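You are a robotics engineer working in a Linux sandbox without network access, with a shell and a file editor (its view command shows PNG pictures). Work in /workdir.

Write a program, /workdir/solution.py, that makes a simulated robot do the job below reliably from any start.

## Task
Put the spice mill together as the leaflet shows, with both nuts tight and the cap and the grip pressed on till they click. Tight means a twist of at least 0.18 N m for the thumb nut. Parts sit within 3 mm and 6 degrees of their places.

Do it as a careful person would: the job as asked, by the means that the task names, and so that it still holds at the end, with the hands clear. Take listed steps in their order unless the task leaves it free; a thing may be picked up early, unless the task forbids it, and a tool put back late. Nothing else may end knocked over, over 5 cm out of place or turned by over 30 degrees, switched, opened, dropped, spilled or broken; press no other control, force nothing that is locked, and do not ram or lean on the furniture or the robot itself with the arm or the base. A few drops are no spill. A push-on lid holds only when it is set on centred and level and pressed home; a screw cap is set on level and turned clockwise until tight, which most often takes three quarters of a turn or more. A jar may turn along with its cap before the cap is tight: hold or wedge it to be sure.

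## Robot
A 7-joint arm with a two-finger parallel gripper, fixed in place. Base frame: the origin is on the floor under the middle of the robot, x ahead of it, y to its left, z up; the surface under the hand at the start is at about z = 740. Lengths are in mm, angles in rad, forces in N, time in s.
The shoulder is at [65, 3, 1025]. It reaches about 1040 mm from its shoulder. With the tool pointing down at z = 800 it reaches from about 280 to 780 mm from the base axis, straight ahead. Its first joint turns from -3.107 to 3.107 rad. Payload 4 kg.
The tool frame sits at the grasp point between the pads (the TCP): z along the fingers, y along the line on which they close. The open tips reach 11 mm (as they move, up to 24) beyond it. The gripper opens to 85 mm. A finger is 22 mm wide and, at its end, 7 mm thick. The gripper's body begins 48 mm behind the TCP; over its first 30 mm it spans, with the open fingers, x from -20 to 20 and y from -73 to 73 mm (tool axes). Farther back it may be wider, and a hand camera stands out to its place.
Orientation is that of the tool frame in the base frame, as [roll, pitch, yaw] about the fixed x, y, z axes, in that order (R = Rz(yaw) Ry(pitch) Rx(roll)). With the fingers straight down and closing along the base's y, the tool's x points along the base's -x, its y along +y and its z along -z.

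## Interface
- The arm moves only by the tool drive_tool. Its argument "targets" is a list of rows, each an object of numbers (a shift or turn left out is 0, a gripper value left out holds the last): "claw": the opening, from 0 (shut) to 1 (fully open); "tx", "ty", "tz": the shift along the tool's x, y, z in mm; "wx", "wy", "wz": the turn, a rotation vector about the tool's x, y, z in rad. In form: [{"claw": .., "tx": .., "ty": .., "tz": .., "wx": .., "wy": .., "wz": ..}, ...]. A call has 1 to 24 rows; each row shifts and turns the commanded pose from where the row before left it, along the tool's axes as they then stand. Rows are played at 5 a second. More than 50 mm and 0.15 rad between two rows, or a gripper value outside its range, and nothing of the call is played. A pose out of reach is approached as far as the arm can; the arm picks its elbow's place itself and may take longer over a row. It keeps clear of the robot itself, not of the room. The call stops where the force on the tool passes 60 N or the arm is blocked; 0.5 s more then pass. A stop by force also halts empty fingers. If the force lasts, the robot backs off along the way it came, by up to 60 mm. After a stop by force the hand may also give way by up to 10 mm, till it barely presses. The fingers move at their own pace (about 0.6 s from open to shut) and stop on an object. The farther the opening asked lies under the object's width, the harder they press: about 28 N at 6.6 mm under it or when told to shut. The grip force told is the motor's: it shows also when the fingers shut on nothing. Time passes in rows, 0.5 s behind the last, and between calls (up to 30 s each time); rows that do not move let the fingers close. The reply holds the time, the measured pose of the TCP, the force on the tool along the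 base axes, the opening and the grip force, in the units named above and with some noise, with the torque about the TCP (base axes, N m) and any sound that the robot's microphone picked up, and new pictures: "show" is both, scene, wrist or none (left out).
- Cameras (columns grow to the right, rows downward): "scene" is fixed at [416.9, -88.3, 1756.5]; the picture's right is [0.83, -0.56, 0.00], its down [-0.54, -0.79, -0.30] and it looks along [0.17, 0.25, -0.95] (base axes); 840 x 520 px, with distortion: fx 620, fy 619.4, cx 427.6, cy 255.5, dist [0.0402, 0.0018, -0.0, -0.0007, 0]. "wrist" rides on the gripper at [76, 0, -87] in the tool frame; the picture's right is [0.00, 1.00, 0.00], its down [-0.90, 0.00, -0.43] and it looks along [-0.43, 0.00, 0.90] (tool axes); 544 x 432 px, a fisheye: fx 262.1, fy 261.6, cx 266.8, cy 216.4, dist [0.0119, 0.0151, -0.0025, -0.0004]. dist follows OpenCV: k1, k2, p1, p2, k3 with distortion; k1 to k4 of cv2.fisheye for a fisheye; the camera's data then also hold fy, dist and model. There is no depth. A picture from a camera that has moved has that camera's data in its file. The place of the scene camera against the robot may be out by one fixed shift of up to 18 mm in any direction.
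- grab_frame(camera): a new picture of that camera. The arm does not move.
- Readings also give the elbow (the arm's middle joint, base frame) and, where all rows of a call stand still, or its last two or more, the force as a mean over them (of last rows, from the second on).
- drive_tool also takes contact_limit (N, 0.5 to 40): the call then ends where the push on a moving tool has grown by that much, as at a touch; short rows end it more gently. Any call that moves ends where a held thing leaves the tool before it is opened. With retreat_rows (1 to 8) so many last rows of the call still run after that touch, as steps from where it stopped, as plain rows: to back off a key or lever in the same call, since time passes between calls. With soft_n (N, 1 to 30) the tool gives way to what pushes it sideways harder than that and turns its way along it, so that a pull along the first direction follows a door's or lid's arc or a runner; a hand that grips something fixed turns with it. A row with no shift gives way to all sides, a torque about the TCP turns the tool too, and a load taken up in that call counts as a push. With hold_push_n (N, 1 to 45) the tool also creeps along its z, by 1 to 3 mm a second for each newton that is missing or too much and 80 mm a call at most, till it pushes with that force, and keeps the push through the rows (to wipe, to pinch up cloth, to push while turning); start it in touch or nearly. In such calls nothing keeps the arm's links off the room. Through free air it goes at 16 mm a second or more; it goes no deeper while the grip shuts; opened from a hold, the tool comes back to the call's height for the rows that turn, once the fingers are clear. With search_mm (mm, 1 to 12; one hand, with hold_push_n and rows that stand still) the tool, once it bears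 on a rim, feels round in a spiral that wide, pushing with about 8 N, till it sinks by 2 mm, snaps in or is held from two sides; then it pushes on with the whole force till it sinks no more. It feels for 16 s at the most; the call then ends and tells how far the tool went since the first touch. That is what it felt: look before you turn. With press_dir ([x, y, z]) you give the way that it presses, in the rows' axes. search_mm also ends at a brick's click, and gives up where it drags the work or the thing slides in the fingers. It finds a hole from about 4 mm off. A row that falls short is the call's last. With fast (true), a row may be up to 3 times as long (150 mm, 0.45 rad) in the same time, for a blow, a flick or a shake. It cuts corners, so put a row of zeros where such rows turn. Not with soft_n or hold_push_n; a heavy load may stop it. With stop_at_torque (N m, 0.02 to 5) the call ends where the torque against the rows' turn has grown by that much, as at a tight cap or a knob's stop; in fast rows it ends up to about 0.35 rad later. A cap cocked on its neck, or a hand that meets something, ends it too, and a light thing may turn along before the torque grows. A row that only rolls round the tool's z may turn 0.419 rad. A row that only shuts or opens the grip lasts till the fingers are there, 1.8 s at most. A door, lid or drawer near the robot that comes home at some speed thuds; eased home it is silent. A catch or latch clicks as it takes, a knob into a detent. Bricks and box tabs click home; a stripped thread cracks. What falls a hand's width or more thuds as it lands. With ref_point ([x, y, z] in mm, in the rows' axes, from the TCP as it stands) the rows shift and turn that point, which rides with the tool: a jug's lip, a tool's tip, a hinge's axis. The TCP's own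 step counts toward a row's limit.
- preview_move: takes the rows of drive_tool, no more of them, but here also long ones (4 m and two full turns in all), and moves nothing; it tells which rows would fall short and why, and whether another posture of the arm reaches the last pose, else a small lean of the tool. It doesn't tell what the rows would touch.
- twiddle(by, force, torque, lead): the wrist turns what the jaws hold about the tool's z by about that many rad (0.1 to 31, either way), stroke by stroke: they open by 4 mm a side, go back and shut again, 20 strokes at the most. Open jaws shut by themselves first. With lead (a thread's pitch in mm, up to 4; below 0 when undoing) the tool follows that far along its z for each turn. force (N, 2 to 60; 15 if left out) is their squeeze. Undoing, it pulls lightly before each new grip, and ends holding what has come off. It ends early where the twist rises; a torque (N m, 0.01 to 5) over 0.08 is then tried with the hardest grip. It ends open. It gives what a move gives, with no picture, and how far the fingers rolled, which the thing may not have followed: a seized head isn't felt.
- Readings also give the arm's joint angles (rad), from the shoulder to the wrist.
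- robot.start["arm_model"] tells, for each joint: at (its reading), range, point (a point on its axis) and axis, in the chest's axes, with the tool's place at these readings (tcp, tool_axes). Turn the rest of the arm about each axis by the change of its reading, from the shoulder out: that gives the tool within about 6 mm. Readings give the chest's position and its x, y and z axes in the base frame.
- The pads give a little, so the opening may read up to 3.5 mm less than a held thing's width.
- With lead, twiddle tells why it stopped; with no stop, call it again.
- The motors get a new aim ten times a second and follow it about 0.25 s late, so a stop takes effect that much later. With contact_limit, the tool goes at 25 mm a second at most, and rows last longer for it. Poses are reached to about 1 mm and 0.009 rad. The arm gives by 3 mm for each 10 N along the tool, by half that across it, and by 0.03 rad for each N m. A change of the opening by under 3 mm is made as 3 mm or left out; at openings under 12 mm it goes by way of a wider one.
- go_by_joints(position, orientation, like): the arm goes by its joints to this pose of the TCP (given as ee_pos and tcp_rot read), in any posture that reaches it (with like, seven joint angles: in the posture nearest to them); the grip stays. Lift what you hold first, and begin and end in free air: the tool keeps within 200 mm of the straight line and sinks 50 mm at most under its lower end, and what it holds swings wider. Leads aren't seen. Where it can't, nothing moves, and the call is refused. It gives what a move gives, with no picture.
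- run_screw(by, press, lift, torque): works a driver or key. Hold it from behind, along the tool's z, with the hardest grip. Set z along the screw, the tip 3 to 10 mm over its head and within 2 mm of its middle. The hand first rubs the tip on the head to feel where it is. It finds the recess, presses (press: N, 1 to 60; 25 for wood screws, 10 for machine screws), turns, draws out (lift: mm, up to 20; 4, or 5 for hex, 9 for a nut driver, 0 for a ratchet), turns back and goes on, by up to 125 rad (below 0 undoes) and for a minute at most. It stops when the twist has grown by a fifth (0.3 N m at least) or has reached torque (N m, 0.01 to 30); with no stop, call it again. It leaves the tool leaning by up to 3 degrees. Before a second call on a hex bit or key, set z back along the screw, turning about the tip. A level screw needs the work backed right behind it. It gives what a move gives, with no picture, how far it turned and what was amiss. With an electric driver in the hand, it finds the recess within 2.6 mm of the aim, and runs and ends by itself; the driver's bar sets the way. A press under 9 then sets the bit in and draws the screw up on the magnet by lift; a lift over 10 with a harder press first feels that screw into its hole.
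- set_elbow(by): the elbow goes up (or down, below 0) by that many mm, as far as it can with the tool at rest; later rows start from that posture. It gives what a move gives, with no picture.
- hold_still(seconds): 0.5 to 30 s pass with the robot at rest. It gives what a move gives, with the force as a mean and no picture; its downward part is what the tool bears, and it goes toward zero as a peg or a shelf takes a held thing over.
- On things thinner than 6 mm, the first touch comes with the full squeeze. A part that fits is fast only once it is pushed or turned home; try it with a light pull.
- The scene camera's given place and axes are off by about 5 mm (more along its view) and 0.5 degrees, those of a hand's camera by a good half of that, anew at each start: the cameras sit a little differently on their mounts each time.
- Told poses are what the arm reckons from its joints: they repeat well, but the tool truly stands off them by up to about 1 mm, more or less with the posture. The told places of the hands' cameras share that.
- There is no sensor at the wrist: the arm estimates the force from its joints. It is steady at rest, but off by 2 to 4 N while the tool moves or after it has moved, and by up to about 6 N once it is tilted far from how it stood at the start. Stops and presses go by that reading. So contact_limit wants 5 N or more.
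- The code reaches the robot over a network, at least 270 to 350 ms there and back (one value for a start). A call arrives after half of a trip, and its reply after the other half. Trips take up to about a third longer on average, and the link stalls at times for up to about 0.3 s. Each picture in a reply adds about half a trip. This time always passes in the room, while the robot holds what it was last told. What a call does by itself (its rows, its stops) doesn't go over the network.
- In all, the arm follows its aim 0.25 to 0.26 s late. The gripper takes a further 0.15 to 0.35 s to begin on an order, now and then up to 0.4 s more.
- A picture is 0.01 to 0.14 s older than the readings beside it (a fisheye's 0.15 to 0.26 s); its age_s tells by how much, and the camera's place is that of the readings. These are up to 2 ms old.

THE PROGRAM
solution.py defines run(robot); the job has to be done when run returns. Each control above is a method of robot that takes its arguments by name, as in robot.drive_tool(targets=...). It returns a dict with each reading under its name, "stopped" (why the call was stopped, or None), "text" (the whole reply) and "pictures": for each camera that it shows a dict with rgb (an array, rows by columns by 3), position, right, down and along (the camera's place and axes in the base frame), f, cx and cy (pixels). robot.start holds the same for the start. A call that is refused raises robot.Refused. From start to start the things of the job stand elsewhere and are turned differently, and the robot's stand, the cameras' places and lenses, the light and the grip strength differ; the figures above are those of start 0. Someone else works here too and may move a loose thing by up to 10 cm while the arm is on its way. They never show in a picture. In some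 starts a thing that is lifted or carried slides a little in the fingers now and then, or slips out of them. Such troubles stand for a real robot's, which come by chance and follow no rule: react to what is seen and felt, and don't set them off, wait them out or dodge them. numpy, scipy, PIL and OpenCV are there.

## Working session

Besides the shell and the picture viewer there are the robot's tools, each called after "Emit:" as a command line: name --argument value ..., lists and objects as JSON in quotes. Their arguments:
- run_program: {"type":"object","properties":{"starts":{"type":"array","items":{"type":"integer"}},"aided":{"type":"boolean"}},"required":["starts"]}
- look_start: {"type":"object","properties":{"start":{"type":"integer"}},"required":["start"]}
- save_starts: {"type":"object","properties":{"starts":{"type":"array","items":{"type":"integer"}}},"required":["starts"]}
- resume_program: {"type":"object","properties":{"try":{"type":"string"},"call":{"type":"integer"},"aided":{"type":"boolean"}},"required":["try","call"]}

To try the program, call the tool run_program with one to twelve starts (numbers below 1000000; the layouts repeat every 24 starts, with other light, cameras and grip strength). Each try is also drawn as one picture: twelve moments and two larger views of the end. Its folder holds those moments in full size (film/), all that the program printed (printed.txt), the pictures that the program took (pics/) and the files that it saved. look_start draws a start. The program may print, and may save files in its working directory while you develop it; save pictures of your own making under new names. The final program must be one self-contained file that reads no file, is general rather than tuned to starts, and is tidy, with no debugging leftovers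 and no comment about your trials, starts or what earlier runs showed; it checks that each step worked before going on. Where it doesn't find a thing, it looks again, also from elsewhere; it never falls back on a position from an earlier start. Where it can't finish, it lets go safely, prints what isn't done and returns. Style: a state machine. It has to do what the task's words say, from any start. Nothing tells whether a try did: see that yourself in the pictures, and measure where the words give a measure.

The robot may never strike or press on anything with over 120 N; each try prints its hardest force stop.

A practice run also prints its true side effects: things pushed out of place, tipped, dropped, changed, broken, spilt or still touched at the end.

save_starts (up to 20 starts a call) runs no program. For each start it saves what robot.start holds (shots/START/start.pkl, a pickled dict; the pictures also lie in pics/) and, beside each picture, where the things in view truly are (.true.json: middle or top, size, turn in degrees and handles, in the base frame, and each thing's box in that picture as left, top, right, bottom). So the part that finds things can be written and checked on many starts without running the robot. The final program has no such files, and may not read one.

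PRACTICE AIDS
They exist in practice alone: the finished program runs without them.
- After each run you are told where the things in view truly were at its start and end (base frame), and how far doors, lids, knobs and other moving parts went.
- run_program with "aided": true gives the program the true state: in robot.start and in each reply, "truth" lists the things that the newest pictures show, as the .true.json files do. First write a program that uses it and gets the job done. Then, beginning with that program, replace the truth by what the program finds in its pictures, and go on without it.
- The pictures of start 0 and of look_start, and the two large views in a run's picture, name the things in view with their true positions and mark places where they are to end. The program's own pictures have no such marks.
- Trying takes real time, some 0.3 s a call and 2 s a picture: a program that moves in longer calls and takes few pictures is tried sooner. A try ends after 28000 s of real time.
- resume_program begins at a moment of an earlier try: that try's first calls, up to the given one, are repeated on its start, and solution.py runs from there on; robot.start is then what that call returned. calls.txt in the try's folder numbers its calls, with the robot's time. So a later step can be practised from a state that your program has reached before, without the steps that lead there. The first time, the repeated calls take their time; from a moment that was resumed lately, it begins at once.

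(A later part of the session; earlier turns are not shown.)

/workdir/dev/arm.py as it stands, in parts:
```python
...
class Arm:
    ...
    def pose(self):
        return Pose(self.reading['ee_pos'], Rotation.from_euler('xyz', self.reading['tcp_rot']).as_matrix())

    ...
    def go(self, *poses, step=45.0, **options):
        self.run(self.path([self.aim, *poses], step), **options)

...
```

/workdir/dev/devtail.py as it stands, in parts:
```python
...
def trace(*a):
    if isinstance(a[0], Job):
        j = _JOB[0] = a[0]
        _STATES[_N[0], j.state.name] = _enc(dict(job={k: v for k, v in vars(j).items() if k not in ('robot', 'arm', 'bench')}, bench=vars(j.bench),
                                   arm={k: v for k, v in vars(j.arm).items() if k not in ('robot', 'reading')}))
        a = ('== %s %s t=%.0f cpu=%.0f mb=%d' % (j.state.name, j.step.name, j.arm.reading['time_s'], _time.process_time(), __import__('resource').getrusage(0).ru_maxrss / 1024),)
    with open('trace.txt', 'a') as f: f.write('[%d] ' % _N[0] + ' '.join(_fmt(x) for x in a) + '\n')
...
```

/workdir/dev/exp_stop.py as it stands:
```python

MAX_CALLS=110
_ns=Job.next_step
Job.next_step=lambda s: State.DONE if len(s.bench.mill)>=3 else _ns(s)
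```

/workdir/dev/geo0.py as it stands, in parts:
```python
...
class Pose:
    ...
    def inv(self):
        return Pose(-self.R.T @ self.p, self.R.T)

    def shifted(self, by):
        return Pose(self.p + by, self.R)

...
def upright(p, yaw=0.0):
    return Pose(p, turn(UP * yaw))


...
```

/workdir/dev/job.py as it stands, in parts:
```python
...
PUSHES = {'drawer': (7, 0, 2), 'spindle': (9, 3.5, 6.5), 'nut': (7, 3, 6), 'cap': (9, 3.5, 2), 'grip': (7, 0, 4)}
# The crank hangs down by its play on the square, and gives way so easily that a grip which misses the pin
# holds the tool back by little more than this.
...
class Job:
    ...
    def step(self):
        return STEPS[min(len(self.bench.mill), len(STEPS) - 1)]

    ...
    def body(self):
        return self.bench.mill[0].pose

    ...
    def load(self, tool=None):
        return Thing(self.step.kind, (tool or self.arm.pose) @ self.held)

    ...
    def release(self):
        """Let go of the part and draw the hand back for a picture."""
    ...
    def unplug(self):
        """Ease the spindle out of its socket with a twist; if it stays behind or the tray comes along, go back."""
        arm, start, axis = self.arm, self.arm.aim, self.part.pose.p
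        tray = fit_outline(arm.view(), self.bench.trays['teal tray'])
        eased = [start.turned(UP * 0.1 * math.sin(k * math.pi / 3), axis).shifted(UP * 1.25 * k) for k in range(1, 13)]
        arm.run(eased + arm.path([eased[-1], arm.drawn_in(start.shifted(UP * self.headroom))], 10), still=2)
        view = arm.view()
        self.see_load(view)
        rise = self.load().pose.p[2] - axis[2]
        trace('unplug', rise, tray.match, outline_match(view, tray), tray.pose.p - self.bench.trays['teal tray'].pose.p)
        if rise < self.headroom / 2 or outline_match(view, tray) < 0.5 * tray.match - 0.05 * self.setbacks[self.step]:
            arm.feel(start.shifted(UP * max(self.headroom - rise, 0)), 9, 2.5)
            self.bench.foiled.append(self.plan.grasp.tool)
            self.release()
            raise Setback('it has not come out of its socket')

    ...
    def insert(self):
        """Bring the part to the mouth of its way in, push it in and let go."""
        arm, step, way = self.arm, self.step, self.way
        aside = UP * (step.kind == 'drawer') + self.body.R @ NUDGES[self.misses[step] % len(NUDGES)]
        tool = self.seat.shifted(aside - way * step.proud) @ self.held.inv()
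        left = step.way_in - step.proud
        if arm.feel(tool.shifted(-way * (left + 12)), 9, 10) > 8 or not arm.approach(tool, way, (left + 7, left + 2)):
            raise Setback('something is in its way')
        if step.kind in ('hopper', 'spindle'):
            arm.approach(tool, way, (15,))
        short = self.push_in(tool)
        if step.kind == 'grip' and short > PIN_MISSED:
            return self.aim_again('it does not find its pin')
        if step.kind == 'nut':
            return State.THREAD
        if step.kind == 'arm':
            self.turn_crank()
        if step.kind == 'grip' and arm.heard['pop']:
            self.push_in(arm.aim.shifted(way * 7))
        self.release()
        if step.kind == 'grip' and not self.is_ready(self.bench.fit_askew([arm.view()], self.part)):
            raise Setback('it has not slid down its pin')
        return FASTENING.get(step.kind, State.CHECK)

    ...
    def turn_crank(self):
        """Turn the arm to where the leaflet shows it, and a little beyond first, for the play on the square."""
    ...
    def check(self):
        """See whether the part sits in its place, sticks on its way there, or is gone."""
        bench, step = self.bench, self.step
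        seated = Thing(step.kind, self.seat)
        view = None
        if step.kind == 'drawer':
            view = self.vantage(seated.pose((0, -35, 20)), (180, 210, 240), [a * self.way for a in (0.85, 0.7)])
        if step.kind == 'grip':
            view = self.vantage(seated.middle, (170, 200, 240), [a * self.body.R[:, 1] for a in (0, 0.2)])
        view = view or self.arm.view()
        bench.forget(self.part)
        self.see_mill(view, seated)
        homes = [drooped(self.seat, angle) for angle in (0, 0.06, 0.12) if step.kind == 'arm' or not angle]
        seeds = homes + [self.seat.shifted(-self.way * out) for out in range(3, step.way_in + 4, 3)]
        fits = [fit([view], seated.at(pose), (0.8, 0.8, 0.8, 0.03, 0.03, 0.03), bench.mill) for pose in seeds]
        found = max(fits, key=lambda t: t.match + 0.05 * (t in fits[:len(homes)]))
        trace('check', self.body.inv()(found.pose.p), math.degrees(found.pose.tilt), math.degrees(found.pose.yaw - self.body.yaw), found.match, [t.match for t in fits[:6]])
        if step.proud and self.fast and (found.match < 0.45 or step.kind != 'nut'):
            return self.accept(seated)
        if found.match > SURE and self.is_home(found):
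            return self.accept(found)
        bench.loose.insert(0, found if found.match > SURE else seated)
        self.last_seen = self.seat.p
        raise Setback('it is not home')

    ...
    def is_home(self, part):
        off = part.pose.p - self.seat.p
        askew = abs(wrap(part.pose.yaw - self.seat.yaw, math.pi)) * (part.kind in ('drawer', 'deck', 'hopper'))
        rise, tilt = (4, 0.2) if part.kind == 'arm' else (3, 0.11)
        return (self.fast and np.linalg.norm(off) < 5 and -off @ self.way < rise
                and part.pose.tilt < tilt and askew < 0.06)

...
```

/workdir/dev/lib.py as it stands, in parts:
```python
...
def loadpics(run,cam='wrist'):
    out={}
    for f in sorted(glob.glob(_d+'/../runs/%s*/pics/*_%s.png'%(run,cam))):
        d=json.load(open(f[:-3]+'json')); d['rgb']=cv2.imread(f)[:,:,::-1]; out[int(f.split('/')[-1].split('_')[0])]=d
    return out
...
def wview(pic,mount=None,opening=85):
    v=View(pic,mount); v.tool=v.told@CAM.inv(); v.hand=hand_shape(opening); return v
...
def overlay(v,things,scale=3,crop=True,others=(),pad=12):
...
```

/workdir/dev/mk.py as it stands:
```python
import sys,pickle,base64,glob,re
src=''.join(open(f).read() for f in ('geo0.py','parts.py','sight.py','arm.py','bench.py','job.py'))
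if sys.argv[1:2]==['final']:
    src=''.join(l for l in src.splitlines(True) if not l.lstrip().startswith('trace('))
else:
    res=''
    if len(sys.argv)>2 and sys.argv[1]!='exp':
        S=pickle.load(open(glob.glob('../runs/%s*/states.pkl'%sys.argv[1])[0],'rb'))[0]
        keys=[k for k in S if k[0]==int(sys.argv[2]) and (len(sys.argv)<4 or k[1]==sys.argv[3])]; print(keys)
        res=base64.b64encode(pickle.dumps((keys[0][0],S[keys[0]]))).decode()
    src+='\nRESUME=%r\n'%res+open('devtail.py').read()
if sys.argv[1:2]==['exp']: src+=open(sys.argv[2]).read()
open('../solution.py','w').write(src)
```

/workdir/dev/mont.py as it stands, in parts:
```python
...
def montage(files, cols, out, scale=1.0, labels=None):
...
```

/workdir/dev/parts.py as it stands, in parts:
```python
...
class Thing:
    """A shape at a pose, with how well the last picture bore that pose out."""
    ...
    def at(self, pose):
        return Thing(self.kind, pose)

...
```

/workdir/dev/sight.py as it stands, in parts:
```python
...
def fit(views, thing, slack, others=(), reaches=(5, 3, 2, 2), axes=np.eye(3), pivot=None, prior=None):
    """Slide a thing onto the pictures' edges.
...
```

```bash
cd /workdir/dev; grep -h -A0 "" /dev/null; for r in ../runs/03[0-3]_*/; do awk '/== INSERT spice catcher/{f=1} f&&/\] in /{i=$0} f&&/\] mill /{m=$0} f&&/\] check /{print i " || " $0; f=0}' $r/trace.txt | sed -E 's/  +/ /g; s/stopped in row.*measured one/STOP/; s/\[ /[/g' | cut -c1-125 | head -1; done; grep -n "def feel" -A16 arm.py;  grep -n "def approach" -A14 arm.py; grep -n "'drawer'" bench.py parts.py | tail -5
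```

```text
[36] in 0.68 [-0.59 -3.6 14.61] (0.60, -1.40, -0.10) None || [38] check [-0.01 -2.76 13.9 ] 2.02 -0.97 0.59 (0.59, 0.24, 0.22
[34] in 0.58 [0.49 -3.53 14.14] (-2.70, -0.70, 2.30) None || [36] check [0.22 -3.37 13.48] 2.02 -0.18 0.61 (0.61, 0.23, 0.31,
[34] in -0.41 [-0.68 -2.74 15.05] (0.60, 0.50, 1.40) None || [36] check [-0.09 -1.53 13.89] 2.32 -0.01 0.60 (0.60, 0.17, 0.23
[35] in 0.50 [0.16 -3.36 14.65] (-1.80, 1.00, -1.50) None || [37] check [0.02 -2.51 13.61] 2.40 -0.36 0.58 (0.58, 0.22, 0.24,
[34] in -0.13 [0.22 -2.77 15.81] (-1.30, 0.70, -3.10) None || [36] check [-0.06 -2.88 13.66] 0.68 -0.12 0.60 (0.60, 0.27, 0.4
[34] in -1.10 [-0.73 -1.85 14.49] (-2.40, 1.60, -0.70) None || [36] check [-0.34 -1.9 13.86] 1.91 0.09 0.56 (0.56, 0.22, 0.27
[34] in 1.51 [-0.23 -4.47 14.89] (-2.30, -0.10, -3.20) None || [36] check [-0.08 -3.77 14.03] 1.60 0.65 0.67 (0.67, 0.68, 0.3
[34] in -1.19 [-1.03 -1.93 13.9 ] (0.50, 0.80, 1.00) None || [36] check [-0.75 -1.96 13.75] 1.83 0.42 0.63 (0.63, 0.22, 0.23,
[34] in 0.21 [-0.33 -3.12 14.33] (4.20, 2.40, 0.40) None || [36] check [0.37 -2.37 13.88] 1.42 -0.65 0.64 (0.64, 0.24, 0.29, 
[35] in -0.71 [-0.35 -2.23 14.16] (-0.90, 0.10, 1.70) None || [37] check [-0.65 -2.1 13.98] 2.44 0.67 0.59 (0.59, 0.27, 0.32,
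[34] in 0.58 [-1.02 -3.6 14.15] (-2.50, 0.80, 0.70) None || [36] check [-0.13 -2.74 13.73] 1.70 -1.24 0.48 (0.48, 0.35, 0.22,
[34] in -0.72 [-0.53 -2.22 14.8 ] (-1.20, -0.50, 1.20) None || [36] check [-0.08 -2.4 13.86] 1.67 0.20 0.65 (0.65, 0.29, 0.35
[47] in -0.31 [-0.26 -2.49 14.42] (-0.50, 1.60, -0.10) None || [49] check [0.18 -2.31 13.92] 2.09 -0.04 0.61 (0.61, 0.29, 0.3
[37] in -0.91 [0.79 -2.14 14.26] (-0.90, -0.60, 0.20) None || [39] check [0.6 -2.11 13.28] 1.91 -0.19 0.66 (0.66, 0.23, 0.28,
[35] in 0.34 [0.27 -3.18 15.57] (0.80, -1.50, -2.00) None || [37] check [0.11 -2.94 14.93] 1.89 -0.13 0.67 (0.67, 0.66, 0.28,
[35] in 0.94 [-0.16 -3.98 15. ] (-1.40, 1.60, 0.90) None || [37] check [-0.04 -2.05 14.06] 2.61 0.52 0.63 (0.63, 0.34, 0.33, 
[34] in -0.11 [-0.07 -2.82 16.24] (0.20, -0.60, -0.80) None || [36] check [0.1 -2.53 13.26] 0.19 0.12 0.56 (0.56, 0.22, 0.33,
[42] in 0.12 [-0.66 -3.16 15.14] (-0.70, -0.50, -0.60) None || [44] check [-0.3 -2.83 13.75] 0.56 0.22 0.51 (0.51, 0.32, 0.27
[34] in -0.81 [-0.18 -2.11 15.37] (-1.40, 0.10, -1.00) None || [36] check [-0.52 -2.11 13.53] 2.02 -0.17 0.68 (0.68, 0.23, 0.
[34] in -0.66 [0.43 -2.34 14.15] (-2.30, -0.20, -0.30) None || [36] check [0.38 -1.06 13.21] 1.40 -0.74 0.69 (0.69, 0.41, 0.1
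[35] in 0.40 [0.27 -3.6 12.97] (-3.10, -0.30, -6.10) None || [37] check [0.18 -2.61 13.51] 0.49 0.29 0.58 (0.58, 0.36, 0.27, 
[45] in 0.32 [0.12 -3.13 15.17] (-0.80, -2.90, -1.10) None || [47] check [-0.15 -2.84 13.73] 0.58 -0.05 0.60 (0.60, 0.19, 0.3
[37] in 0.24 [0.3 -3.18 15.6 ] (-1.30, -1.20, 2.70) None || [39] check [0.63 -2.32 13.62] 1.01 -0.91 0.62 (0.62, 0.21, 0.34, 
[34] in -0.67 [0.13 -2.43 15.44] (-1.50, -0.10, -2.10) None || [36] check [0.48 -2.93 13.89] 0.48 0.21 0.60 (0.60, 0.31, 0.40
[35] in 0.31 [0.01 -3.27 14.23] (-0.20, -0.20, -0.10) None || [37] check [-0.09 -3.1 13.49] 1.74 -0.29 0.71 (0.71, 0.57, 0.36
[34] in -1.23 [0.26 -1.76 14.35] (-1.20, 0.40, 0.30) None || [36] check [0.12 -1.74 14.04] 1.91 -0.73 0.57 (0.57, 0.17, 0.24,
[36] in 0.26 [-0.67 -3.18 14.15] (0.90, -0.10, -0.70) None || [38] check [-0.18 -2.89 13.8 ] 2.07 -0.59 0.61 (0.61, 0.27, 0.2
[34] in 0.59 [0.01 -3.62 15.5 ] (-0.60, -2.20, -0.10) None || [36] check [0.01 -3.04 14.32] 0.76 0.08 0.60 (0.60, 0.57, 0.46,
[34] in -0.41 [-0.07 -2.45 13.95] (0.60, 0.10, 0.10) None || [36] check [-0.23 -2.32 13.82] 2.07 0.37 0.61 (0.61, 0.28, 0.25,
[35] in 0.37 [-0.63 -3.37 14.6 ] (-2.30, 1.50, 2.80) None || [37] check [0.36 -2.63 13.78] 1.59 -0.81 0.60 (0.60, 0.26, 0.23,
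[40] in -0.86 [-0.05 -2.2 14.04] (-1.10, -1.20, -0.50) None || [42] check [-0.41 -2.37 13.88] 1.42 -0.11 0.59 (0.59, 0.20, 0.
[35] in -1.37 [-0.2 -1.55 14.46] (-0.90, 0.70, -0.30) None || [37] check [-0.14 -1.62 13.83] 1.88 -0.12 0.57 (0.57, 0.12, 0.2
126:    def feel(self, pose, force, step=5.0, enough=1.0):
127-        """Move straight towards a pose until something pushes back with `force`; tells how far short it ends.
128-
129-        The force reading is noisy, so a touch more than `enough` short counts only if a second try gets no further.
130-        """
131-        way, short = unit(pose.p - self.aim.p), math.inf
132-        while True:
133-            path = self.path([self.aim, pose], step)
134-            leg, before = path[:23], short
135-            stopped = self.follow(leg, still=1, contact_limit=force)
136-            if stopped and 'as much as was asked' not in stopped:
137-                raise Setback(stopped)
138-            short = (pose.p - self.pose.p) @ way
139-            touch = Pose(pose.p - way * short, min(leg, key=lambda p: np.linalg.norm(p.p - self.pose.p)).R)
140-            if stopped:
141-                self.aim = touch
142-            elif (self.aim.p - touch.p) @ way > 1.5 and np.dot(self.reading['ft_force'], way) < -4:
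149:    def approach(self, pose, way, legs, force=9.0):
150-        """Feel along a direction towards a pose, taking out the arm's following error at each of the given
151-        distances before it; tells whether the way was free."""
152-        for left in legs:
153-            stop = pose.shifted(-way * left)
154-            short = self.feel(stop, force, 6.0 if left > 4 else 3.0)
155-            trace('leg', left, self.pose.p - stop.p, self.reading['ft_force'])
156-            if (stop.p - self.aim.p) @ way > 2.5 or short > 12:
157-                return False
158-            if not self.reading['stopped']:
159-                self.aim = self.aim.shifted(self.pose.p - stop.p)
160-        return True
161-
162-    def grip(self, opening):
163-        self.send('drive_tool', targets=[{'claw': float(np.clip(opening / 85, 0, 1))}])
bench.py:188:    'drawer': [Hold((0, -41.5, 19.8), 17.5, 5, 15, X)],
bench.py:202:    'drawer': [hold for side in (-1, 1) for hold in (Hold((26 * side, 0, 24), 50.3, 10, 10, Y),
parts.py:26:    'drawer': Shape([slab(101.6, 50.3, 0, 34, 'wood'), slab(92.3, 41, 4, 34),
parts.py:53:REPEATS = {'body': 1, 'drawer': 1, 'arm': 1, 'deck': 2, 'hopper': 2, 'spindle': 4, 'teal tray': 2, 'blue tray': 2}
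parts.py:57:    'drawer': [(0, 0), (-90, 0), (180, 0)],
```

```bash
cd /workdir/dev; cat > t81.py <<'E'
from lib import *
ims=[]
for run,p,yaw in (('045_start325',(557,84),-81),('041_start302',(563,42),-85),('045_start324',(563,36),-86)):
    P=loadpics(run); out=[]
    ns=list(P); 
    for n in [n for n in ns if 44<=n<=56][:2]+ns[-1:]:
        v=wview(P[n],None,40 if n<100 else 85); b=Thing('body',upright([*p,740],math.radians(yaw)))
        hid=[] if n<100 else [Thing('deck',b.pose@upright((0,0,69.8),0))]
        fs=[fit([v],b.at(b.pose@upright((x,y,z),0)),(5,5,5,0.02,0.02,0.03),hid,(6,4,3,2,2,2)) for x in (-4,0,4) for y in (-4,0,4) for z in (-3,3)]
        f=max(fs,key=lambda t:t.match)
        if f.match<0.4: continue
        ds=[fit([v],Thing('drawer',f.pose@upright((0,y,13.8),0)),(0.5,2,0.1,0.002,0.002,0.02),[f]+hid,axes=f.pose.R) for y in np.arange(-8,-1,1.0)]
        d=max(ds,key=lambda t:t.match); out.append('%d: body %.2f drawer %s %.2f'%(n,f.match,f.pose.inv()(d.pose.p).round(1),d.match))
        ims.append(overlay(v,[d],4,True,others=[f]+hid,pad=25))
    print(run,*out,sep=' | ')
montage(ims,3,'m1.png')
E
python t81.py
```

```text
045_start325 | 51: body 0.68 drawer [-0.2 -5.  13.8] 0.56 | 52: body 0.49 drawer [-0.  -8.  13.8] 0.00 | 316: body 0.48 drawer [-0.5 -5.3 13.8] 0.51
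041_start302 | 50: body 0.74 drawer [ 0.3 -5.1 13.8] 0.57 | 51: body 0.56 drawer [-0.  -8.  13.8] 0.00 | 282: body 0.50 drawer [ 0.  -4.5 13.8] 0.49
045_start324 | 50: body 0.75 drawer [ 0.3 -3.1 13.8] 0.60 | 51: body 0.47 drawer [-0.  -8.  13.8] 0.00 | 296: body 0.52 drawer [-0.  -2.5 13.8] 0.62
```

```bash
cd /workdir/dev; cp job.py job_h.txt; python - <<'E'
s=open('job.py').read()
old="""        if step.kind == 'arm':
            self.turn_crank()
"""
new="""        if step.kind == 'drawer':
            arm.go(tool.shifted(way * BACK_WALL), step=1.2, still=2)
        if step.kind == 'arm':
            self.turn_crank()
"""
assert s.count(old)==1
s=s.replace(old,new)
old="""# The crank hangs down by its play"""
new="""# How far past its seat the drawer is pushed in the end, so that it surely meets the body's back wall.
BACK_WALL = 2.8
# The crank hangs down by its play"""
assert s.count(old)==1
s=s.replace(old,new)
old="""        rise, tilt = (4, 0.2) if part.kind == 'arm' else (3, 0.11)
"""
new="""        rise, tilt = {'arm': (4, 0.2), 'drawer': (1.5, 0.11)}.get(part.kind, (3, 0.11))
"""
assert s.count(old)==1
s=s.replace(old,new)
old="""        self.release()
        if step.kind == 'grip' and not self.is_ready"""
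new="""        trace('seated', self.body.inv()(self.load().pose.p), arm.reading['ft_force'])
        self.release()
        if step.kind == 'grip' and not self.is_ready"""
assert s.count(old)==1
s=s.replace(old,new)
open('job.py','w').write(s)
E
grep -n "def go" -A6 arm.py; sed -i 's/>=3/>=2/' exp_stop.py; python mk.py exp exp_stop.py
```

```text
123:    def go(self, *poses, step=45.0, **options):
124-        self.run(self.path([self.aim, *poses], step), **options)
125-
126-    def feel(self, pose, force, step=5.0, enough=1.0):
127-        """Move straight towards a pose until something pushes back with `force`; tells how far short it ends.
128-
129-        The force reading is noisy, so a touch more than `enough` short counts only if a second try gets no further.
```

Emit:
run_program --starts '[325,302,303,313]' --aided true

```text
start 325: the program ran to its end; ended at 156 s after 38 calls; force stops 0; side effects: none; picture: runs/046_start325/film.png
truly, at the start (base frame, mm): spice mill body middle [711.0, 75.0, 792.0], turned 127.0 degrees; spice catcher middle [661.0, 374.0, 762.0], turned -94.0 degrees; mill deck middle [754.0, 327.0, 756.0], turned -94.0 degrees; grinding ring middle [568.0, 281.0, 755.0], turned -94.0 degrees; grinding spindle middle [652.0, 264.0, 805.0], turned -94.0 degrees; brass hopper middle [744.0, -170.0, 767.0], turned -90.0 degrees; hopper cover middle [654.0, -110.0, 750.0], turned -90.0 degrees; red collar middle [654.0, -190.0, 750.0], turned -90.0 degrees; crank arm middle [584.0, -147.0, 756.0], turned 103.0 degrees; thumb nut middle [578.0, 420.0, 752.0], turned -94.0 degrees; thumb nut middle [574.0, 358.0, 752.0], turned -94.0 degrees; spindle cap middle [654.0, -250.0, 753.0], turned -90.0 degrees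; crank grip middle [581.0, -356.0, 753.0], turned -57.0 degrees
truly, at the end (base frame, mm): spice mill body middle [555.0, 90.0, 792.0], turned -81.0 degrees; spice catcher middle [543.0, 88.0, 771.0], turned -81.0 degrees; mill deck middle [754.0, 327.0, 756.0], turned -94.0 degrees; grinding ring middle [568.0, 281.0, 755.0], turned -94.0 degrees; grinding spindle middle [652.0, 264.0, 805.0], turned -94.0 degrees; brass hopper middle [744.0, -170.0, 767.0], turned -90.0 degrees; hopper cover middle [654.0, -110.0, 750.0], turned -90.0 degrees; red collar middle [654.0, -190.0, 750.0], turned -90.0 degrees; crank arm middle [584.0, -147.0, 756.0], turned 103.0 degrees; thumb nut middle [578.0, 420.0, 752.0], turned -94.0 degrees; thumb nut middle [574.0, 358.0, 752.0], turned -94.0 degrees; spindle cap middle [654.0, -250.0, 753.0], turned -90.0 degrees; crank grip middle [581.0, -356.0, 753.0], turned -57.0 degrees; blue mill tray middle [652.0, -170.0, 746.0], turned -90.0 degrees; teal mill tray middle [662.0, 334.0, 749.0], turned -94.0 degrees; spice mill leaflet middle [930.0, 93.0, 873.0], turned -90.0 degrees

start 302: the program ran to its end; ended at 148 s after 37 calls; force stops 0; side effects: none; picture: runs/046_start302/film.png
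truly, at the start (base frame, mm): spice mill body middle [706.0, 28.0, 792.0], turned -28.0 degrees; spice catcher middle [664.0, 338.0, 762.0], turned -94.0 degrees; mill deck middle [757.0, 291.0, 756.0], turned -94.0 degrees; grinding ring middle [572.0, 244.0, 755.0], turned -94.0 degrees; grinding spindle middle [656.0, 228.0, 805.0], turned -94.0 degrees; brass hopper middle [752.0, -216.0, 767.0], turned -90.0 degrees; hopper cover middle [662.0, -156.0, 750.0], turned -90.0 degrees; red collar middle [661.0, -236.0, 750.0], turned -90.0 degrees; crank arm middle [570.0, -174.0, 756.0], turned -90.0 degrees; thumb nut middle [581.0, 383.0, 752.0], turned -94.0 degrees; thumb nut middle [577.0, 321.0, 752.0], turned -94.0 degrees; spindle cap middle [661.0, -296.0, 753.0], turned -90.0 degrees; crank grip middle [560.0, -435.0, 753.0], turned 106.0 degrees; blue mill tray middle [660.0, -216.0, 746.0], turned -90.0 degrees
truly, at the end (base frame, mm): spice mill body middle [563.0, 41.0, 792.0], turned -85.0 degrees; spice catcher middle [551.0, 41.0, 771.0], turned -85.0 degrees; mill deck middle [757.0, 291.0, 756.0], turned -94.0 degrees; grinding ring middle [572.0, 244.0, 755.0], turned -94.0 degrees; grinding spindle middle [656.0, 228.0, 805.0], turned -94.0 degrees; brass hopper middle [752.0, -216.0, 767.0], turned -90.0 degrees; hopper cover middle [662.0, -156.0, 750.0], turned -90.0 degrees; red collar middle [661.0, -236.0, 750.0], turned -90.0 degrees; crank arm middle [570.0, -174.0, 756.0], turned -90.0 degrees; thumb nut middle [581.0, 383.0, 752.0], turned -94.0 degrees; thumb nut middle [577.0, 321.0, 752.0], turned -94.0 degrees; spindle cap middle [661.0, -296.0, 753.0], turned -90.0 degrees; crank grip middle [560.0, -435.0, 753.0],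 turned 106.0 degrees; blue mill tray middle [660.0, -216.0, 746.0], turned -90.0 degrees; teal mill tray middle [666.0, 297.0, 749.0], turned -94.0 degrees; spice mill leaflet middle [927.0, 30.0, 873.0], turned -90.0 degrees

start 303: the program ran to its end; ended at 178 s after 43 calls; force stops 0; side effects: none; picture: runs/046_start303/film.png
truly, at the start (base frame, mm): spice mill body middle [506.0, 503.0, 792.0], turned -136.0 degrees; spice catcher middle [301.0, 679.0, 762.0], turned -42.0 degrees; mill deck middle [395.0, 724.0, 756.0], turned -42.0 degrees; grinding ring middle [319.0, 548.0, 755.0], turned -42.0 degrees; grinding spindle middle [383.0, 605.0, 805.0], turned -42.0 degrees; brass hopper middle [753.0, 378.0, 767.0], turned -39.0 degrees; hopper cover middle [650.0, 345.0, 750.0], turned -39.0 degrees; red collar middle [712.0, 295.0, 750.0], turned -39.0 degrees; crank arm middle [607.0, 261.0, 756.0], turned -39.0 degrees; thumb nut middle [214.0, 642.0, 752.0], turned -42.0 degrees; thumb nut middle [260.0, 601.0, 752.0], turned -42.0 degrees; spindle cap middle [759.0, 257.0, 753.0], turned -39.0 degrees; crank grip middle [699.0, 155.0, 759.0], turned -160.0 degrees; teal mill tray middle [334.0, 656.0, 749.0], turned -42.0 degrees
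truly, at the end (base frame, mm): spice mill body middle [403.0, 365.0, 792.0], turned -43.0 degrees; spice catcher middle [395.0, 356.0, 771.0], turned -43.0 degrees; mill deck middle [395.0, 724.0, 756.0], turned -42.0 degrees; grinding ring middle [319.0, 548.0, 755.0], turned -42.0 degrees; grinding spindle middle [383.0, 605.0, 805.0], turned -42.0 degrees; brass hopper middle [753.0, 378.0, 767.0], turned -39.0 degrees; hopper cover middle [650.0, 345.0, 750.0], turned -39.0 degrees; red collar middle [712.0, 295.0, 750.0], turned -39.0 degrees; crank arm middle [607.0, 261.0, 756.0], turned -39.0 degrees; thumb nut middle [214.0, 642.0, 752.0], turned -42.0 degrees; thumb nut middle [260.0, 601.0, 752.0], turned -42.0 degrees; spindle cap middle [759.0, 257.0, 753.0], turned -39.0 degrees; crank grip middle [699.0, 155.0, 759.0], turned -160.0 degrees; blue mill tray middle [695.0, 306.0, 746.0], turned -39.0 degrees; teal mill tray middle [334.0, 656.0, 749.0], turned -42.0 degrees
spice catcher: it is not clearly where it was

start 313: the program ran to its end; ended at 170 s after 46 calls; force stops 0; side effects: none; picture: runs/046_start313/film.png
truly, at the start (base frame, mm): spice mill body middle [455.0, 483.0, 792.0], turned 177.0 degrees; spice catcher middle [256.0, 728.0, 762.0], turned -42.0 degrees; mill deck middle [350.0, 773.0, 756.0], turned -42.0 degrees; grinding ring middle [274.0, 598.0, 755.0], turned -42.0 degrees; grinding spindle middle [338.0, 654.0, 805.0], turned -42.0 degrees; brass hopper middle [740.0, 380.0, 767.0], turned -43.0 degrees; hopper cover middle [635.0, 354.0, 750.0], turned -43.0 degrees; red collar middle [694.0, 300.0, 750.0], turned -43.0 degrees; crank arm middle [583.0, 286.0, 756.0], turned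 101.0 degrees; thumb nut middle [169.0, 691.0, 752.0], turned -42.0 degrees; thumb nut middle [216.0, 650.0, 752.0], turned -42.0 degrees; spindle cap middle [738.0, 259.0, 753.0], turned -43.0 degrees; crank grip middle [700.0, 222.0, 759.0], turned -8.0 degrees
truly, at the end (base frame, mm): spice mill body middle [366.0, 394.0, 792.0], turned -38.0 degrees; spice catcher middle [360.0, 384.0, 771.0], turned -38.0 degrees; mill deck middle [350.0, 773.0, 756.0], turned -42.0 degrees; grinding ring middle [274.0, 598.0, 755.0], turned -42.0 degrees; grinding spindle middle [338.0, 654.0, 805.0], turned -42.0 degrees; brass hopper middle [740.0, 380.0, 767.0], turned -43.0 degrees; hopper cover middle [635.0, 354.0, 750.0], turned -43.0 degrees; red collar middle [694.0, 300.0, 750.0], turned -43.0 degrees; crank arm middle [583.0, 286.0, 756.0], turned 101.0 degrees; thumb nut middle [169.0, 691.0, 752.0], turned -42.0 degrees; thumb nut middle [216.0, 650.0, 752.0], turned -42.0 degrees; spindle cap middle [738.0, 259.0, 753.0], turned -43.0 degrees; crank grip middle [700.0, 222.0, 759.0], turned -8.0 degrees; blue mill tray middle [678.0, 312.0, 746.0], turned -43.0 degrees; teal mill tray middle [289.0, 705.0, 749.0], turned -42.0 degrees
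spice catcher: it does not go in
```

```bash
cd /workdir/dev; for r in ../runs/046_*/; do echo $r; sed -n '/== AIM spice catcher/,$p' $r/trace.txt | grep -E "\] (in|seated|mill|check|load|SETBACK) " | sed -E 's/  +/ /g; s/stopped in row.*/STOP/; s/\[ /[/g' | cut -c1-110; done; python mk.py final; cd ..; python -m py_compile solution.py && echo ok; grep -c trace solution.py; awk 'length>120' solution.py | wc -l; md5sum solution.py; cp solution.py keep/solution_047.py
```

```text
../runs/046_start302/
[29] load [0.48 -0.18 -0.64] [0. 0.02 -0. ] 0.62
[29] mill [562.01 41.04 740.24] [0.61 0.07 -0.05] 0.11 0.63
[34] in 0.58 [-0.59 -3.55 15.79] (0.10, 0.80, -0.50) None
[35] seated [-0.52 -1.69 15.61] (-3.60, -0.10, 0.50)
[37] mill [561.83 41.49 740.44] [-0.18 0.46 0.21] -0.05 0.71
[37] check [0.22 -1.76 13.27] 1.46 -0.04 0.67 (0.67, 0.22, 0.24, 0.31, 0.24, 0.21)
../runs/046_start303/
[35] load [0.24 -0.32 -1.72] [-0.01 0.06 -0.01] 0.61
[35] mill [401.69 365.2 740.29] [-0.75 0.59 0.06] 0.13 0.62
[40] in 0.91 [0.67 -3.92 14.43] (-0.60, 0.00, 0.10) None
[41] seated [0.59 -1.98 14.38] (-2.00, -1.00, 0.70)
[43] mill [401.85 364.91 740.26] [0.16 -0.29 -0.03] -0.08 0.71
[43] check [0.01 -2.25 13.89] 0.25 -0.21 0.50 (0.50, 0.31, 0.18, 0.35, 0.28, 0.21)
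../runs/046_start313/
[30] load [0.05 -0.32 -0.49] [-0. 0.01 0.01] 0.52
[30] mill [364.28 394.09 740.25] [0.07 -0. 0.08] 0.01 0.61
[35] in 47.95 [-0.19 -51.11 14.52] (-2.10, 0.60, 2.90) STOP
[35] SETBACK it does not go in 
[38] load [-0.47 -1.39 -1.37] [0.01 -0.01 -0.03] 0.51
[38] mill [364.22 394.12 740.31] [-0.06 0.03 0.06] -0.02 0.60
[43] in -0.35 [0.61 -2.76 15.52] (-2.30, -1.90, 4.60) None
[44] seated [0.68 -2.25 15.43] (-4.10, -3.40, 5.80)
[46] mill [364.34 394.13 740.33] [0.12 0.01 0.02] 0.04 0.68
[46] check [0.61 -1.81 13.93] 0.92 -0.15 0.57 (0.57, 0.41, 0.40, 0.30, 0.21, 0.14)
../runs/046_start325/
[30] load [-0.16 -0.69 0.66] [0. -0.02 0. ] 0.49
[30] mill [554.41 90.93 740.02] [0.29 0.11 -0. ] -0.03 0.63
[35] in 0.11 [-0.14 -3.23 15.39] (-0.60, -1.80, -0.10) None
[36] seated [0.42 -2.37 15.19] (-3.70, -2.40, 0.50)
[38] mill [554.23 90.62 740.21] [-0.18 -0.31 0.19] -0.00 0.69
[38] check [-0.25 -1.91 13.8 ] 3.23 0.08 0.62 (0.62, 0.24, 0.32, 0.30, 0.25, 0.14)
ok
0
0
62afc27a6c8c78e28840d9e2b9a15829  solution.py
```

Emit:
run_program --starts '[330,331,332,333,334,335,336,337]'

```text
start 330: the program ran to its end; ended at 1129 s after 257 calls; force stops 0; side effects: none; picture: runs/047_start330/film.png
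truly, at the start (base frame, mm): spice mill body middle [586.0, 75.0, 792.0], turned 107.0 degrees; spice catcher middle [658.0, 362.0, 762.0], turned -89.0 degrees; mill deck middle [755.0, 324.0, 756.0], turned -89.0 degrees; grinding ring middle [574.0, 261.0, 755.0], turned -89.0 degrees; grinding spindle middle [659.0, 252.0, 805.0], turned -89.0 degrees; brass hopper middle [765.0, -216.0, 767.0], turned -94.0 degrees; hopper cover middle [679.0, -150.0, 750.0], turned -94.0 degrees; red collar middle [674.0, -230.0, 750.0], turned -94.0 degrees; crank arm middle [587.0, -200.0, 756.0], turned -94.0 degrees; thumb nut middle [572.0, 401.0, 752.0], turned -89.0 degrees; thumb nut middle [572.0, 339.0, 752.0], turned -89.0 degrees; spindle cap middle [670.0, -290.0, 753.0], turned -94.0 degrees; crank grip middle [515.0, -192.0, 753.0], turned -173.0 degrees; teal mill tray middle [663.0, 322.0, 749.0], turned -89.0 degrees
truly, at the end (base frame, mm): spice mill body middle [553.0, 53.0, 792.0], turned -84.0 degrees; spice catcher middle [542.0, 52.0, 771.0], turned -84.0 degrees; mill deck middle [554.0, 54.0, 821.0], turned -84.0 degrees; grinding ring middle [553.0, 54.0, 822.0], turned 170.0 degrees; brass hopper middle [554.0, 53.0, 854.0], turned -84.0 degrees; hopper cover middle [554.0, 52.0, 881.0], turned -40.0 degrees; red collar middle [554.0, 52.0, 892.0], turned -59.0 degrees; crank arm middle [558.0, 15.0, 905.0], turned -84.0 degrees; thumb nut middle [560.0, -14.0, 843.0], turned 179.0 degrees; thumb nut middle [547.0, 121.0, 843.0], turned -136.0 degrees; spindle cap middle [554.0, 52.0, 915.0], turned -33.0 degrees; crank grip middle [562.0, -24.0, 919.0], turned 4.0 degrees; blue mill tray middle [673.0, -210.0, 746.0], turned -94.0 degrees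; teal mill tray middle [663.0, 322.0, 749.0], turned -89.0 degrees
grinding ring: the fingers did not close on it
The mill is put together.

start 331: the program ran to its end; ended at 1204 s after 259 calls; force stops 0; side effects: none; picture: runs/047_start331/film.png
truly, at the start (base frame, mm): spice mill body middle [534.0, 506.0, 792.0], turned 149.0 degrees; spice catcher middle [289.0, 695.0, 762.0], turned -41.0 degrees; mill deck middle [383.0, 742.0, 756.0], turned -41.0 degrees; grinding ring middle [309.0, 565.0, 755.0], turned -41.0 degrees; grinding spindle middle [372.0, 623.0, 805.0], turned -41.0 degrees; brass hopper middle [752.0, 371.0, 767.0], turned -45.0 degrees; hopper cover middle [646.0, 349.0, 750.0], turned -45.0 degrees; red collar middle [703.0, 293.0, 750.0], turned -45.0 degrees; crank arm middle [772.0, 82.0, 751.0], turned 41.0 degrees; thumb nut middle [203.0, 657.0, 752.0], turned -41.0 degrees; thumb nut middle [250.0, 616.0, 752.0], turned -41.0 degrees; spindle cap middle [745.0, 250.0, 753.0], turned -45.0 degrees; crank grip middle [705.0, 206.0, 759.0], turned 82.0 degrees
truly, at the end (base frame, mm): spice mill body middle [391.0, 377.0, 792.0], turned -42.0 degrees; spice catcher middle [383.0, 368.0, 771.0], turned -42.0 degrees; mill deck middle [392.0, 378.0, 821.0], turned -42.0 degrees; grinding ring middle [391.0, 378.0, 822.0], turned -68.0 degrees; brass hopper middle [391.0, 376.0, 854.0], turned -42.0 degrees; hopper cover middle [391.0, 377.0, 881.0], turned 2.0 degrees; red collar middle [391.0, 377.0, 891.0], turned -20.0 degrees; crank arm middle [420.0, 352.0, 905.0], turned -40.0 degrees; thumb nut middle [442.0, 332.0, 843.0], turned -163.0 degrees; thumb nut middle [340.0, 422.0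, 843.0], turned -96.0 degrees; spindle cap middle [391.0, 376.0, 915.0], turned 8.0 degrees; crank grip middle [449.0, 327.0, 920.0], turned 131.0 degrees; blue mill tray middle [687.0, 305.0, 746.0], turned -45.0 degrees; teal mill tray middle [322.0, 673.0, 749.0], turned -41.0 degrees
crank arm: the fingers did not close on it
The mill is put together.

start 332: the program ran to its end; ended at 1120 s after 253 calls; force stops 0; side effects: none; picture: runs/047_start332/film.png
truly, at the start (base frame, mm): spice mill body middle [635.0, 14.0, 792.0], turned -5.0 degrees; spice catcher middle [647.0, 345.0, 762.0], turned -83.0 degrees; mill deck middle [748.0, 317.0, 756.0], turned -83.0 degrees; grinding ring middle [575.0, 236.0, 755.0], turned -83.0 degrees; grinding spindle middle [660.0, 236.0, 805.0], turned -83.0 degrees; brass hopper middle [754.0, -242.0, 767.0], turned -88.0 degrees; hopper cover middle [662.0, -185.0, 750.0], turned -88.0 degrees; red collar middle [664.0, -265.0, 750.0], turned -88.0 degrees; crank arm middle [570.0, -207.0, 756.0], turned -88.0 degrees; thumb nut middle [558.0, 375.0, 752.0], turned -83.0 degrees; thumb nut middle [565.0, 313.0, 752.0], turned -83.0 degrees; spindle cap middle [666.0, -325.0, 753.0], turned -88.0 degrees; crank grip middle [482.0, -269.0, 753.0], turned 179.0 degrees
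truly, at the end (base frame, mm): spice mill body middle [560.0, 31.0, 792.0], turned -87.0 degrees; spice catcher middle [549.0, 29.0, 771.0], turned -87.0 degrees; mill deck middle [561.0, 31.0, 821.0], turned -86.0 degrees; grinding ring middle [561.0, 32.0, 822.0], turned -105.0 degrees; brass hopper middle [560.0, 31.0, 854.0], turned -87.0 degrees; hopper cover middle [560.0, 31.0, 881.0], turned -49.0 degrees; red collar middle [561.0, 30.0, 891.0], turned -64.0 degrees; crank arm middle [562.0, -7.0, 905.0], turned -88.0 degrees; thumb nut middle [564.0, -37.0, 843.0], turned 174.0 degrees; thumb nut middle [556.0, 99.0, 843.0], turned -147.0 degrees; spindle cap middle [561.0, 30.0, 915.0], turned -32.0 degrees; crank grip middle [564.0, -46.0, 920.0], turned -54.0 degrees; blue mill tray middle [662.0, -245.0, 746.0], turned -88.0 degrees; teal mill tray middle [657.0, 306.0, 749.0], turned -83.0 degrees
crank grip: the arm has come to a limit
The mill is put together.

start 333: the program ran to its end; ended at 1135 s after 264 calls; force stops 0; side effects: none; picture: runs/047_start333/film.png
truly, at the start (base frame, mm): spice mill body middle [472.0, 440.0, 792.0], turned -111.0 degrees; spice catcher middle [304.0, 699.0, 762.0], turned -48.0 degrees; mill deck middle [402.0, 734.0, 756.0], turned -48.0 degrees; grinding ring middle [307.0, 568.0, 755.0], turned -48.0 degrees; grinding spindle middle [377.0, 617.0, 805.0], turned -48.0 degrees; brass hopper middle [760.0, 364.0, 767.0], turned -45.0 degrees; hopper cover middle [654.0, 343.0, 750.0], turned -45.0 degrees; red collar middle [711.0, 286.0, 750.0], turned -45.0 degrees; crank arm middle [650.0, 222.0, 756.0], turned 4.0 degrees; thumb nut middle [213.0, 672.0, 752.0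], turned -48.0 degrees; thumb nut middle [255.0, 626.0, 752.0], turned -48.0 degrees; spindle cap middle [754.0, 244.0, 753.0], turned -45.0 degrees; crank grip middle [658.0, 94.0, 753.0], turned -133.0 degrees; tea towel middle [771.0, -76.0, 764.0], its own corners [[863.0, -7.0, 741.0], [765.0, -41.0, 741.0], [720.0, -192.0, 741.0], [706.0, -84.0, 741.0]], 19% lying open
truly, at the end (base frame, mm): spice mill body middle [400.0, 375.0, 792.0], turned -43.0 degrees; spice catcher middle [392.0, 366.0, 771.0], turned -43.0 degrees; mill deck middle [401.0, 375.0, 821.0], turned -43.0 degrees; grinding ring middle [401.0, 376.0, 822.0], turned -65.0 degrees; brass hopper middle [401.0, 375.0, 854.0], turned -43.0 degrees; hopper cover middle [401.0, 375.0, 881.0], turned -9.0 degrees; red collar middle [401.0, 376.0, 891.0], turned -18.0 degrees; crank arm middle [429.0, 350.0, 905.0], turned -41.0 degrees; thumb nut middle [451.0, 329.0, 843.0], turned -138.0 degrees; thumb nut middle [350.0, 421.0, 843.0], turned -126.0 degrees; spindle cap middle [401.0, 375.0, 915.0], turned 15.0 degrees; crank grip middle [458.0, 325.0, 920.0], turned 99.0 degrees; blue mill tray middle [696.0, 299.0, 746.0], turned -45.0 degrees; teal mill tray middle [334.0, 672.0, 749.0], turned -48.0 degrees
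The mill is put together.

start 334: the program ran to its end; ended at 1165 s after 265 calls; force stops 0; side effects: none; picture: runs/047_start334/film.png
truly, at the start (base frame, mm): spice mill body middle [687.0, 0.0, 792.0], turned 173.0 degrees; spice catcher middle [663.0, 317.0, 762.0], turned -96.0 degrees; mill deck middle [755.0, 268.0, 756.0], turned -96.0 degrees; grinding ring middle [568.0, 226.0, 755.0], turned -96.0 degrees; grinding spindle middle [652.0, 208.0, 805.0], turned -96.0 degrees; brass hopper middle [754.0, -213.0, 767.0], turned -89.0 degrees; hopper cover middle [663.0, -155.0, 750.0], turned -89.0 degrees; red collar middle [665.0, -235.0, 750.0], turned -89.0 degrees; crank arm middle [538.0, -405.0, 751.0], turned -168.0 degrees; thumb nut middle [582.0, 366.0, 752.0], turned -96.0 degrees; thumb nut middle [576.0, 304.0, 752.0], turned -96.0 degrees; spindle cap middle [666.0, -295.0, 753.0], turned -89.0 degrees; crank grip middle [565.0, -231.0, 759.0], turned 26.0 degrees; blue mill tray middle [663.0, -215.0, 746.0], turned -89.0 degrees; tea towel middle [442.0, -549.0, 764.0], its own corners [[556.0, -565.0, 741.0], [463.0, -520.0, 741.0], [324.0, -595.0, 741.0], [390.0, -508.0, 741.0]], 19% lying open
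truly, at the end (base frame, mm): spice mill body middle [564.0, 31.0, 792.0], turned -86.0 degrees; spice catcher middle [552.0, 29.0, 771.0], turned -86.0 degrees; mill deck middle [565.0, 31.0, 821.0], turned -86.0 degrees; grinding ring middle [565.0, 31.0, 822.0], turned -119.0 degrees; brass hopper middle [564.0, 31.0, 854.0], turned -86.0 degrees; hopper cover middle [564.0, 31.0, 881.0], turned -53.0 degrees; red collar middle [564.0, 31.0, 891.0], turned -63.0 degrees; crank arm middle [567.0, -7.0, 905.0], turned -86.0 degrees; thumb nut middle [569.0, -37.0, 843.0], turned 160.0 degrees; thumb nut middle [559.0, 99.0, 843.0], turned 173.0 degrees; spindle cap middle [564.0, 31.0, 915.0], turned -20.0 degrees; crank grip middle [569.0, -45.0, 920.0], turned -91.0 degrees; blue mill tray middle [663.0, -215.0, 746.0], turned -89.0 degrees; teal mill tray middle [664.0, 277.0, 749.0], turned -96.0 degrees
spice catcher: it does not go in
The mill is put together.

start 335: the program ran to its end; ended at 1239 s after 303 calls; force stops 0; side effects: none; picture: runs/047_start335/film.png
truly, at the start (base frame, mm): spice mill body middle [587.0, -25.0, 792.0], turned -175.0 degrees; spice catcher middle [665.0, 278.0, 762.0], turned -96.0 degrees; mill deck middle [756.0, 228.0, 756.0], turned -96.0 degrees; grinding ring middle [569.0, 188.0, 755.0], turned -96.0 degrees; grinding spindle middle [653.0, 169.0, 805.0], turned -96.0 degrees; brass hopper middle [747.0, -246.0, 767.0], turned -94.0 degrees; hopper cover middle [660.0, -181.0, 750.0], turned -94.0 degrees; red collar middle [656.0, -260.0, 750.0], turned -94.0 degrees; crank arm middle [557.0, -267.0, 756.0], turned -63.0 degrees; thumb nut middle [584.0, 327.0, 752.0],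 turned -96.0 degrees; thumb nut middle [577.0, 265.0, 752.0], turned -96.0 degrees; spindle cap middle [652.0, -320.0, 753.0], turned -94.0 degrees; crank grip middle [549.0, -435.0, 753.0], turned -139.0 degrees; teal mill tray middle [665.0, 238.0, 749.0], turned -96.0 degrees
truly, at the end (base frame, mm): spice mill body middle [559.0, 0.0, 792.0], turned -90.0 degrees; spice catcher middle [548.0, 1.0, 771.0], turned -90.0 degrees; mill deck middle [560.0, 0.0, 821.0], turned -90.0 degrees; grinding ring middle [560.0, 1.0, 822.0], turned -117.0 degrees; brass hopper middle [559.0, 0.0, 854.0], turned -89.0 degrees; hopper cover middle [560.0, 0.0, 881.0], turned -44.0 degrees; red collar middle [560.0, 0.0, 891.0], turned -66.0 degrees; crank arm middle [560.0, -38.0, 905.0], turned -90.0 degrees; thumb nut middle [560.0, -68.0, 843.0], turned 171.0 degrees; thumb nut middle [559.0, 68.0, 843.0], turned -178.0 degrees; spindle cap middle [560.0, -1.0, 915.0], turned -32.0 degrees; crank grip middle [561.0, -77.0, 919.0], turned -75.0 degrees; blue mill tray middle [655.0, -240.0, 746.0], turned -94.0 degrees; teal mill tray middle [665.0, 238.0, 749.0], turned -96.0 degrees
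spice catcher: it does not go in
spice catcher: it does not go in
spice catcher: it does not go in
The mill is put together.

start 336: the program ran to its end; ended at 1186 s after 279 calls; force stops 0; side effects: none; picture: runs/047_start336/film.png
truly, at the start (base frame, mm): spice mill body middle [618.0, 80.0, 792.0], turned -61.0 degrees; spice catcher middle [668.0, 382.0, 762.0], turned -93.0 degrees; mill deck middle [762.0, 337.0, 756.0], turned -93.0 degrees; grinding ring middle [578.0, 286.0, 755.0], turned -93.0 degrees; grinding spindle middle [662.0, 272.0, 805.0], turned -93.0 degrees; brass hopper middle [754.0, -172.0, 767.0], turned -92.0 degrees; hopper cover middle [665.0, -109.0, 750.0], turned -92.0 degrees; red collar middle [663.0, -189.0, 750.0], turned -92.0 degrees; crank arm middle [571.0, -194.0, 756.0], turned -62.0 degrees; thumb nut middle [585.0, 426.0, 752.0], turned -93.0 degrees; thumb nut middle [582.0, 364.0, 752.0], turned -93.0 degrees; spindle cap middle [661.0, -249.0, 753.0], turned -92.0 degrees; crank grip middle [491.0, -104.0, 753.0], turned 49.0 degrees; blue mill tray middle [662.0, -169.0, 746.0], turned -92.0 degrees
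truly, at the end (base frame, mm): spice mill body middle [554.0, 88.0, 792.0], turned -79.0 degrees; spice catcher middle [543.0, 86.0, 771.0], turned -79.0 degrees; mill deck middle [555.0, 89.0, 821.0], turned -79.0 degrees; brass hopper middle [554.0, 89.0, 854.0], turned -80.0 degrees; hopper cover middle [555.0, 89.0, 881.0], turned -51.0 degrees; red collar middle [555.0, 90.0, 891.0], turned -66.0 degrees; crank arm middle [562.0, 53.0, 906.0], turned -78.0 degrees; thumb nut middle [568.0, 22.0, 843.0], turned -173.0 degrees; thumb nut middle [541.0, 155.0, 843.0], turned -175.0 degrees; spindle cap middle [555.0, 90.0, 915.0], turned -22.0 degrees; crank grip middle [570.0, 15.0, 920.0], turned -1.0 degrees; blue mill tray middle [662.0, -169.0, 746.0], turned -92.0 degrees; teal mill tray middle [671.0, 342.0, 749.0], turned -93.0 degrees
spice catcher: it does not go in
spice catcher: it does not go in
The mill is put together.

start 337: the program ran to its end; ended at 1087 s after 245 calls; force stops 0; side effects: none; picture: runs/047_start337/film.png
truly, at the start (base frame, mm): spice mill body middle [455.0, 483.0, 792.0], turned 177.0 degrees; spice catcher middle [256.0, 728.0, 762.0], turned -42.0 degrees; mill deck middle [350.0, 773.0, 756.0], turned -42.0 degrees; grinding ring middle [274.0, 598.0, 755.0], turned -42.0 degrees; grinding spindle middle [338.0, 654.0, 805.0], turned -42.0 degrees; brass hopper middle [740.0, 380.0, 767.0], turned -43.0 degrees; hopper cover middle [635.0, 354.0, 750.0], turned -43.0 degrees; red collar middle [694.0, 300.0, 750.0], turned -43.0 degrees; crank arm middle [583.0, 286.0, 756.0], turned 101.0 degrees; thumb nut middle [169.0, 691.0, 752.0], turned -42.0 degrees; thumb nut middle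 [216.0, 650.0, 752.0], turned -42.0 degrees; spindle cap middle [738.0, 259.0, 753.0], turned -43.0 degrees; crank grip middle [700.0, 222.0, 759.0], turned -8.0 degrees
truly, at the end (base frame, mm): spice mill body middle [370.0, 396.0, 792.0], turned -38.0 degrees; spice catcher middle [363.0, 387.0, 771.0], turned -38.0 degrees; mill deck middle [371.0, 397.0, 821.0], turned -38.0 degrees; grinding ring middle [371.0, 397.0, 822.0], turned -64.0 degrees; brass hopper middle [371.0, 397.0, 854.0], turned -38.0 degrees; hopper cover middle [371.0, 397.0, 881.0], turned 2.0 degrees; red collar middle [371.0, 397.0, 892.0], turned -15.0 degrees; crank arm middle [401.0, 373.0, 905.0], turned -38.0 degrees; thumb nut middle [316.0, 438.0, 843.0], turned -145.0 degrees; thumb nut middle [423.0, 355.0, 843.0], turned -88.0 degrees; spindle cap middle [372.0, 396.0, 915.0], turned 10.0 degrees; crank grip middle [431.0, 349.0, 919.0], turned 132.0 degrees; blue mill tray middle [678.0, 312.0, 746.0], turned -43.0 degrees; teal mill tray middle [289.0, 705.0, 749.0], turned -42.0 degrees
The mill is put together.
```

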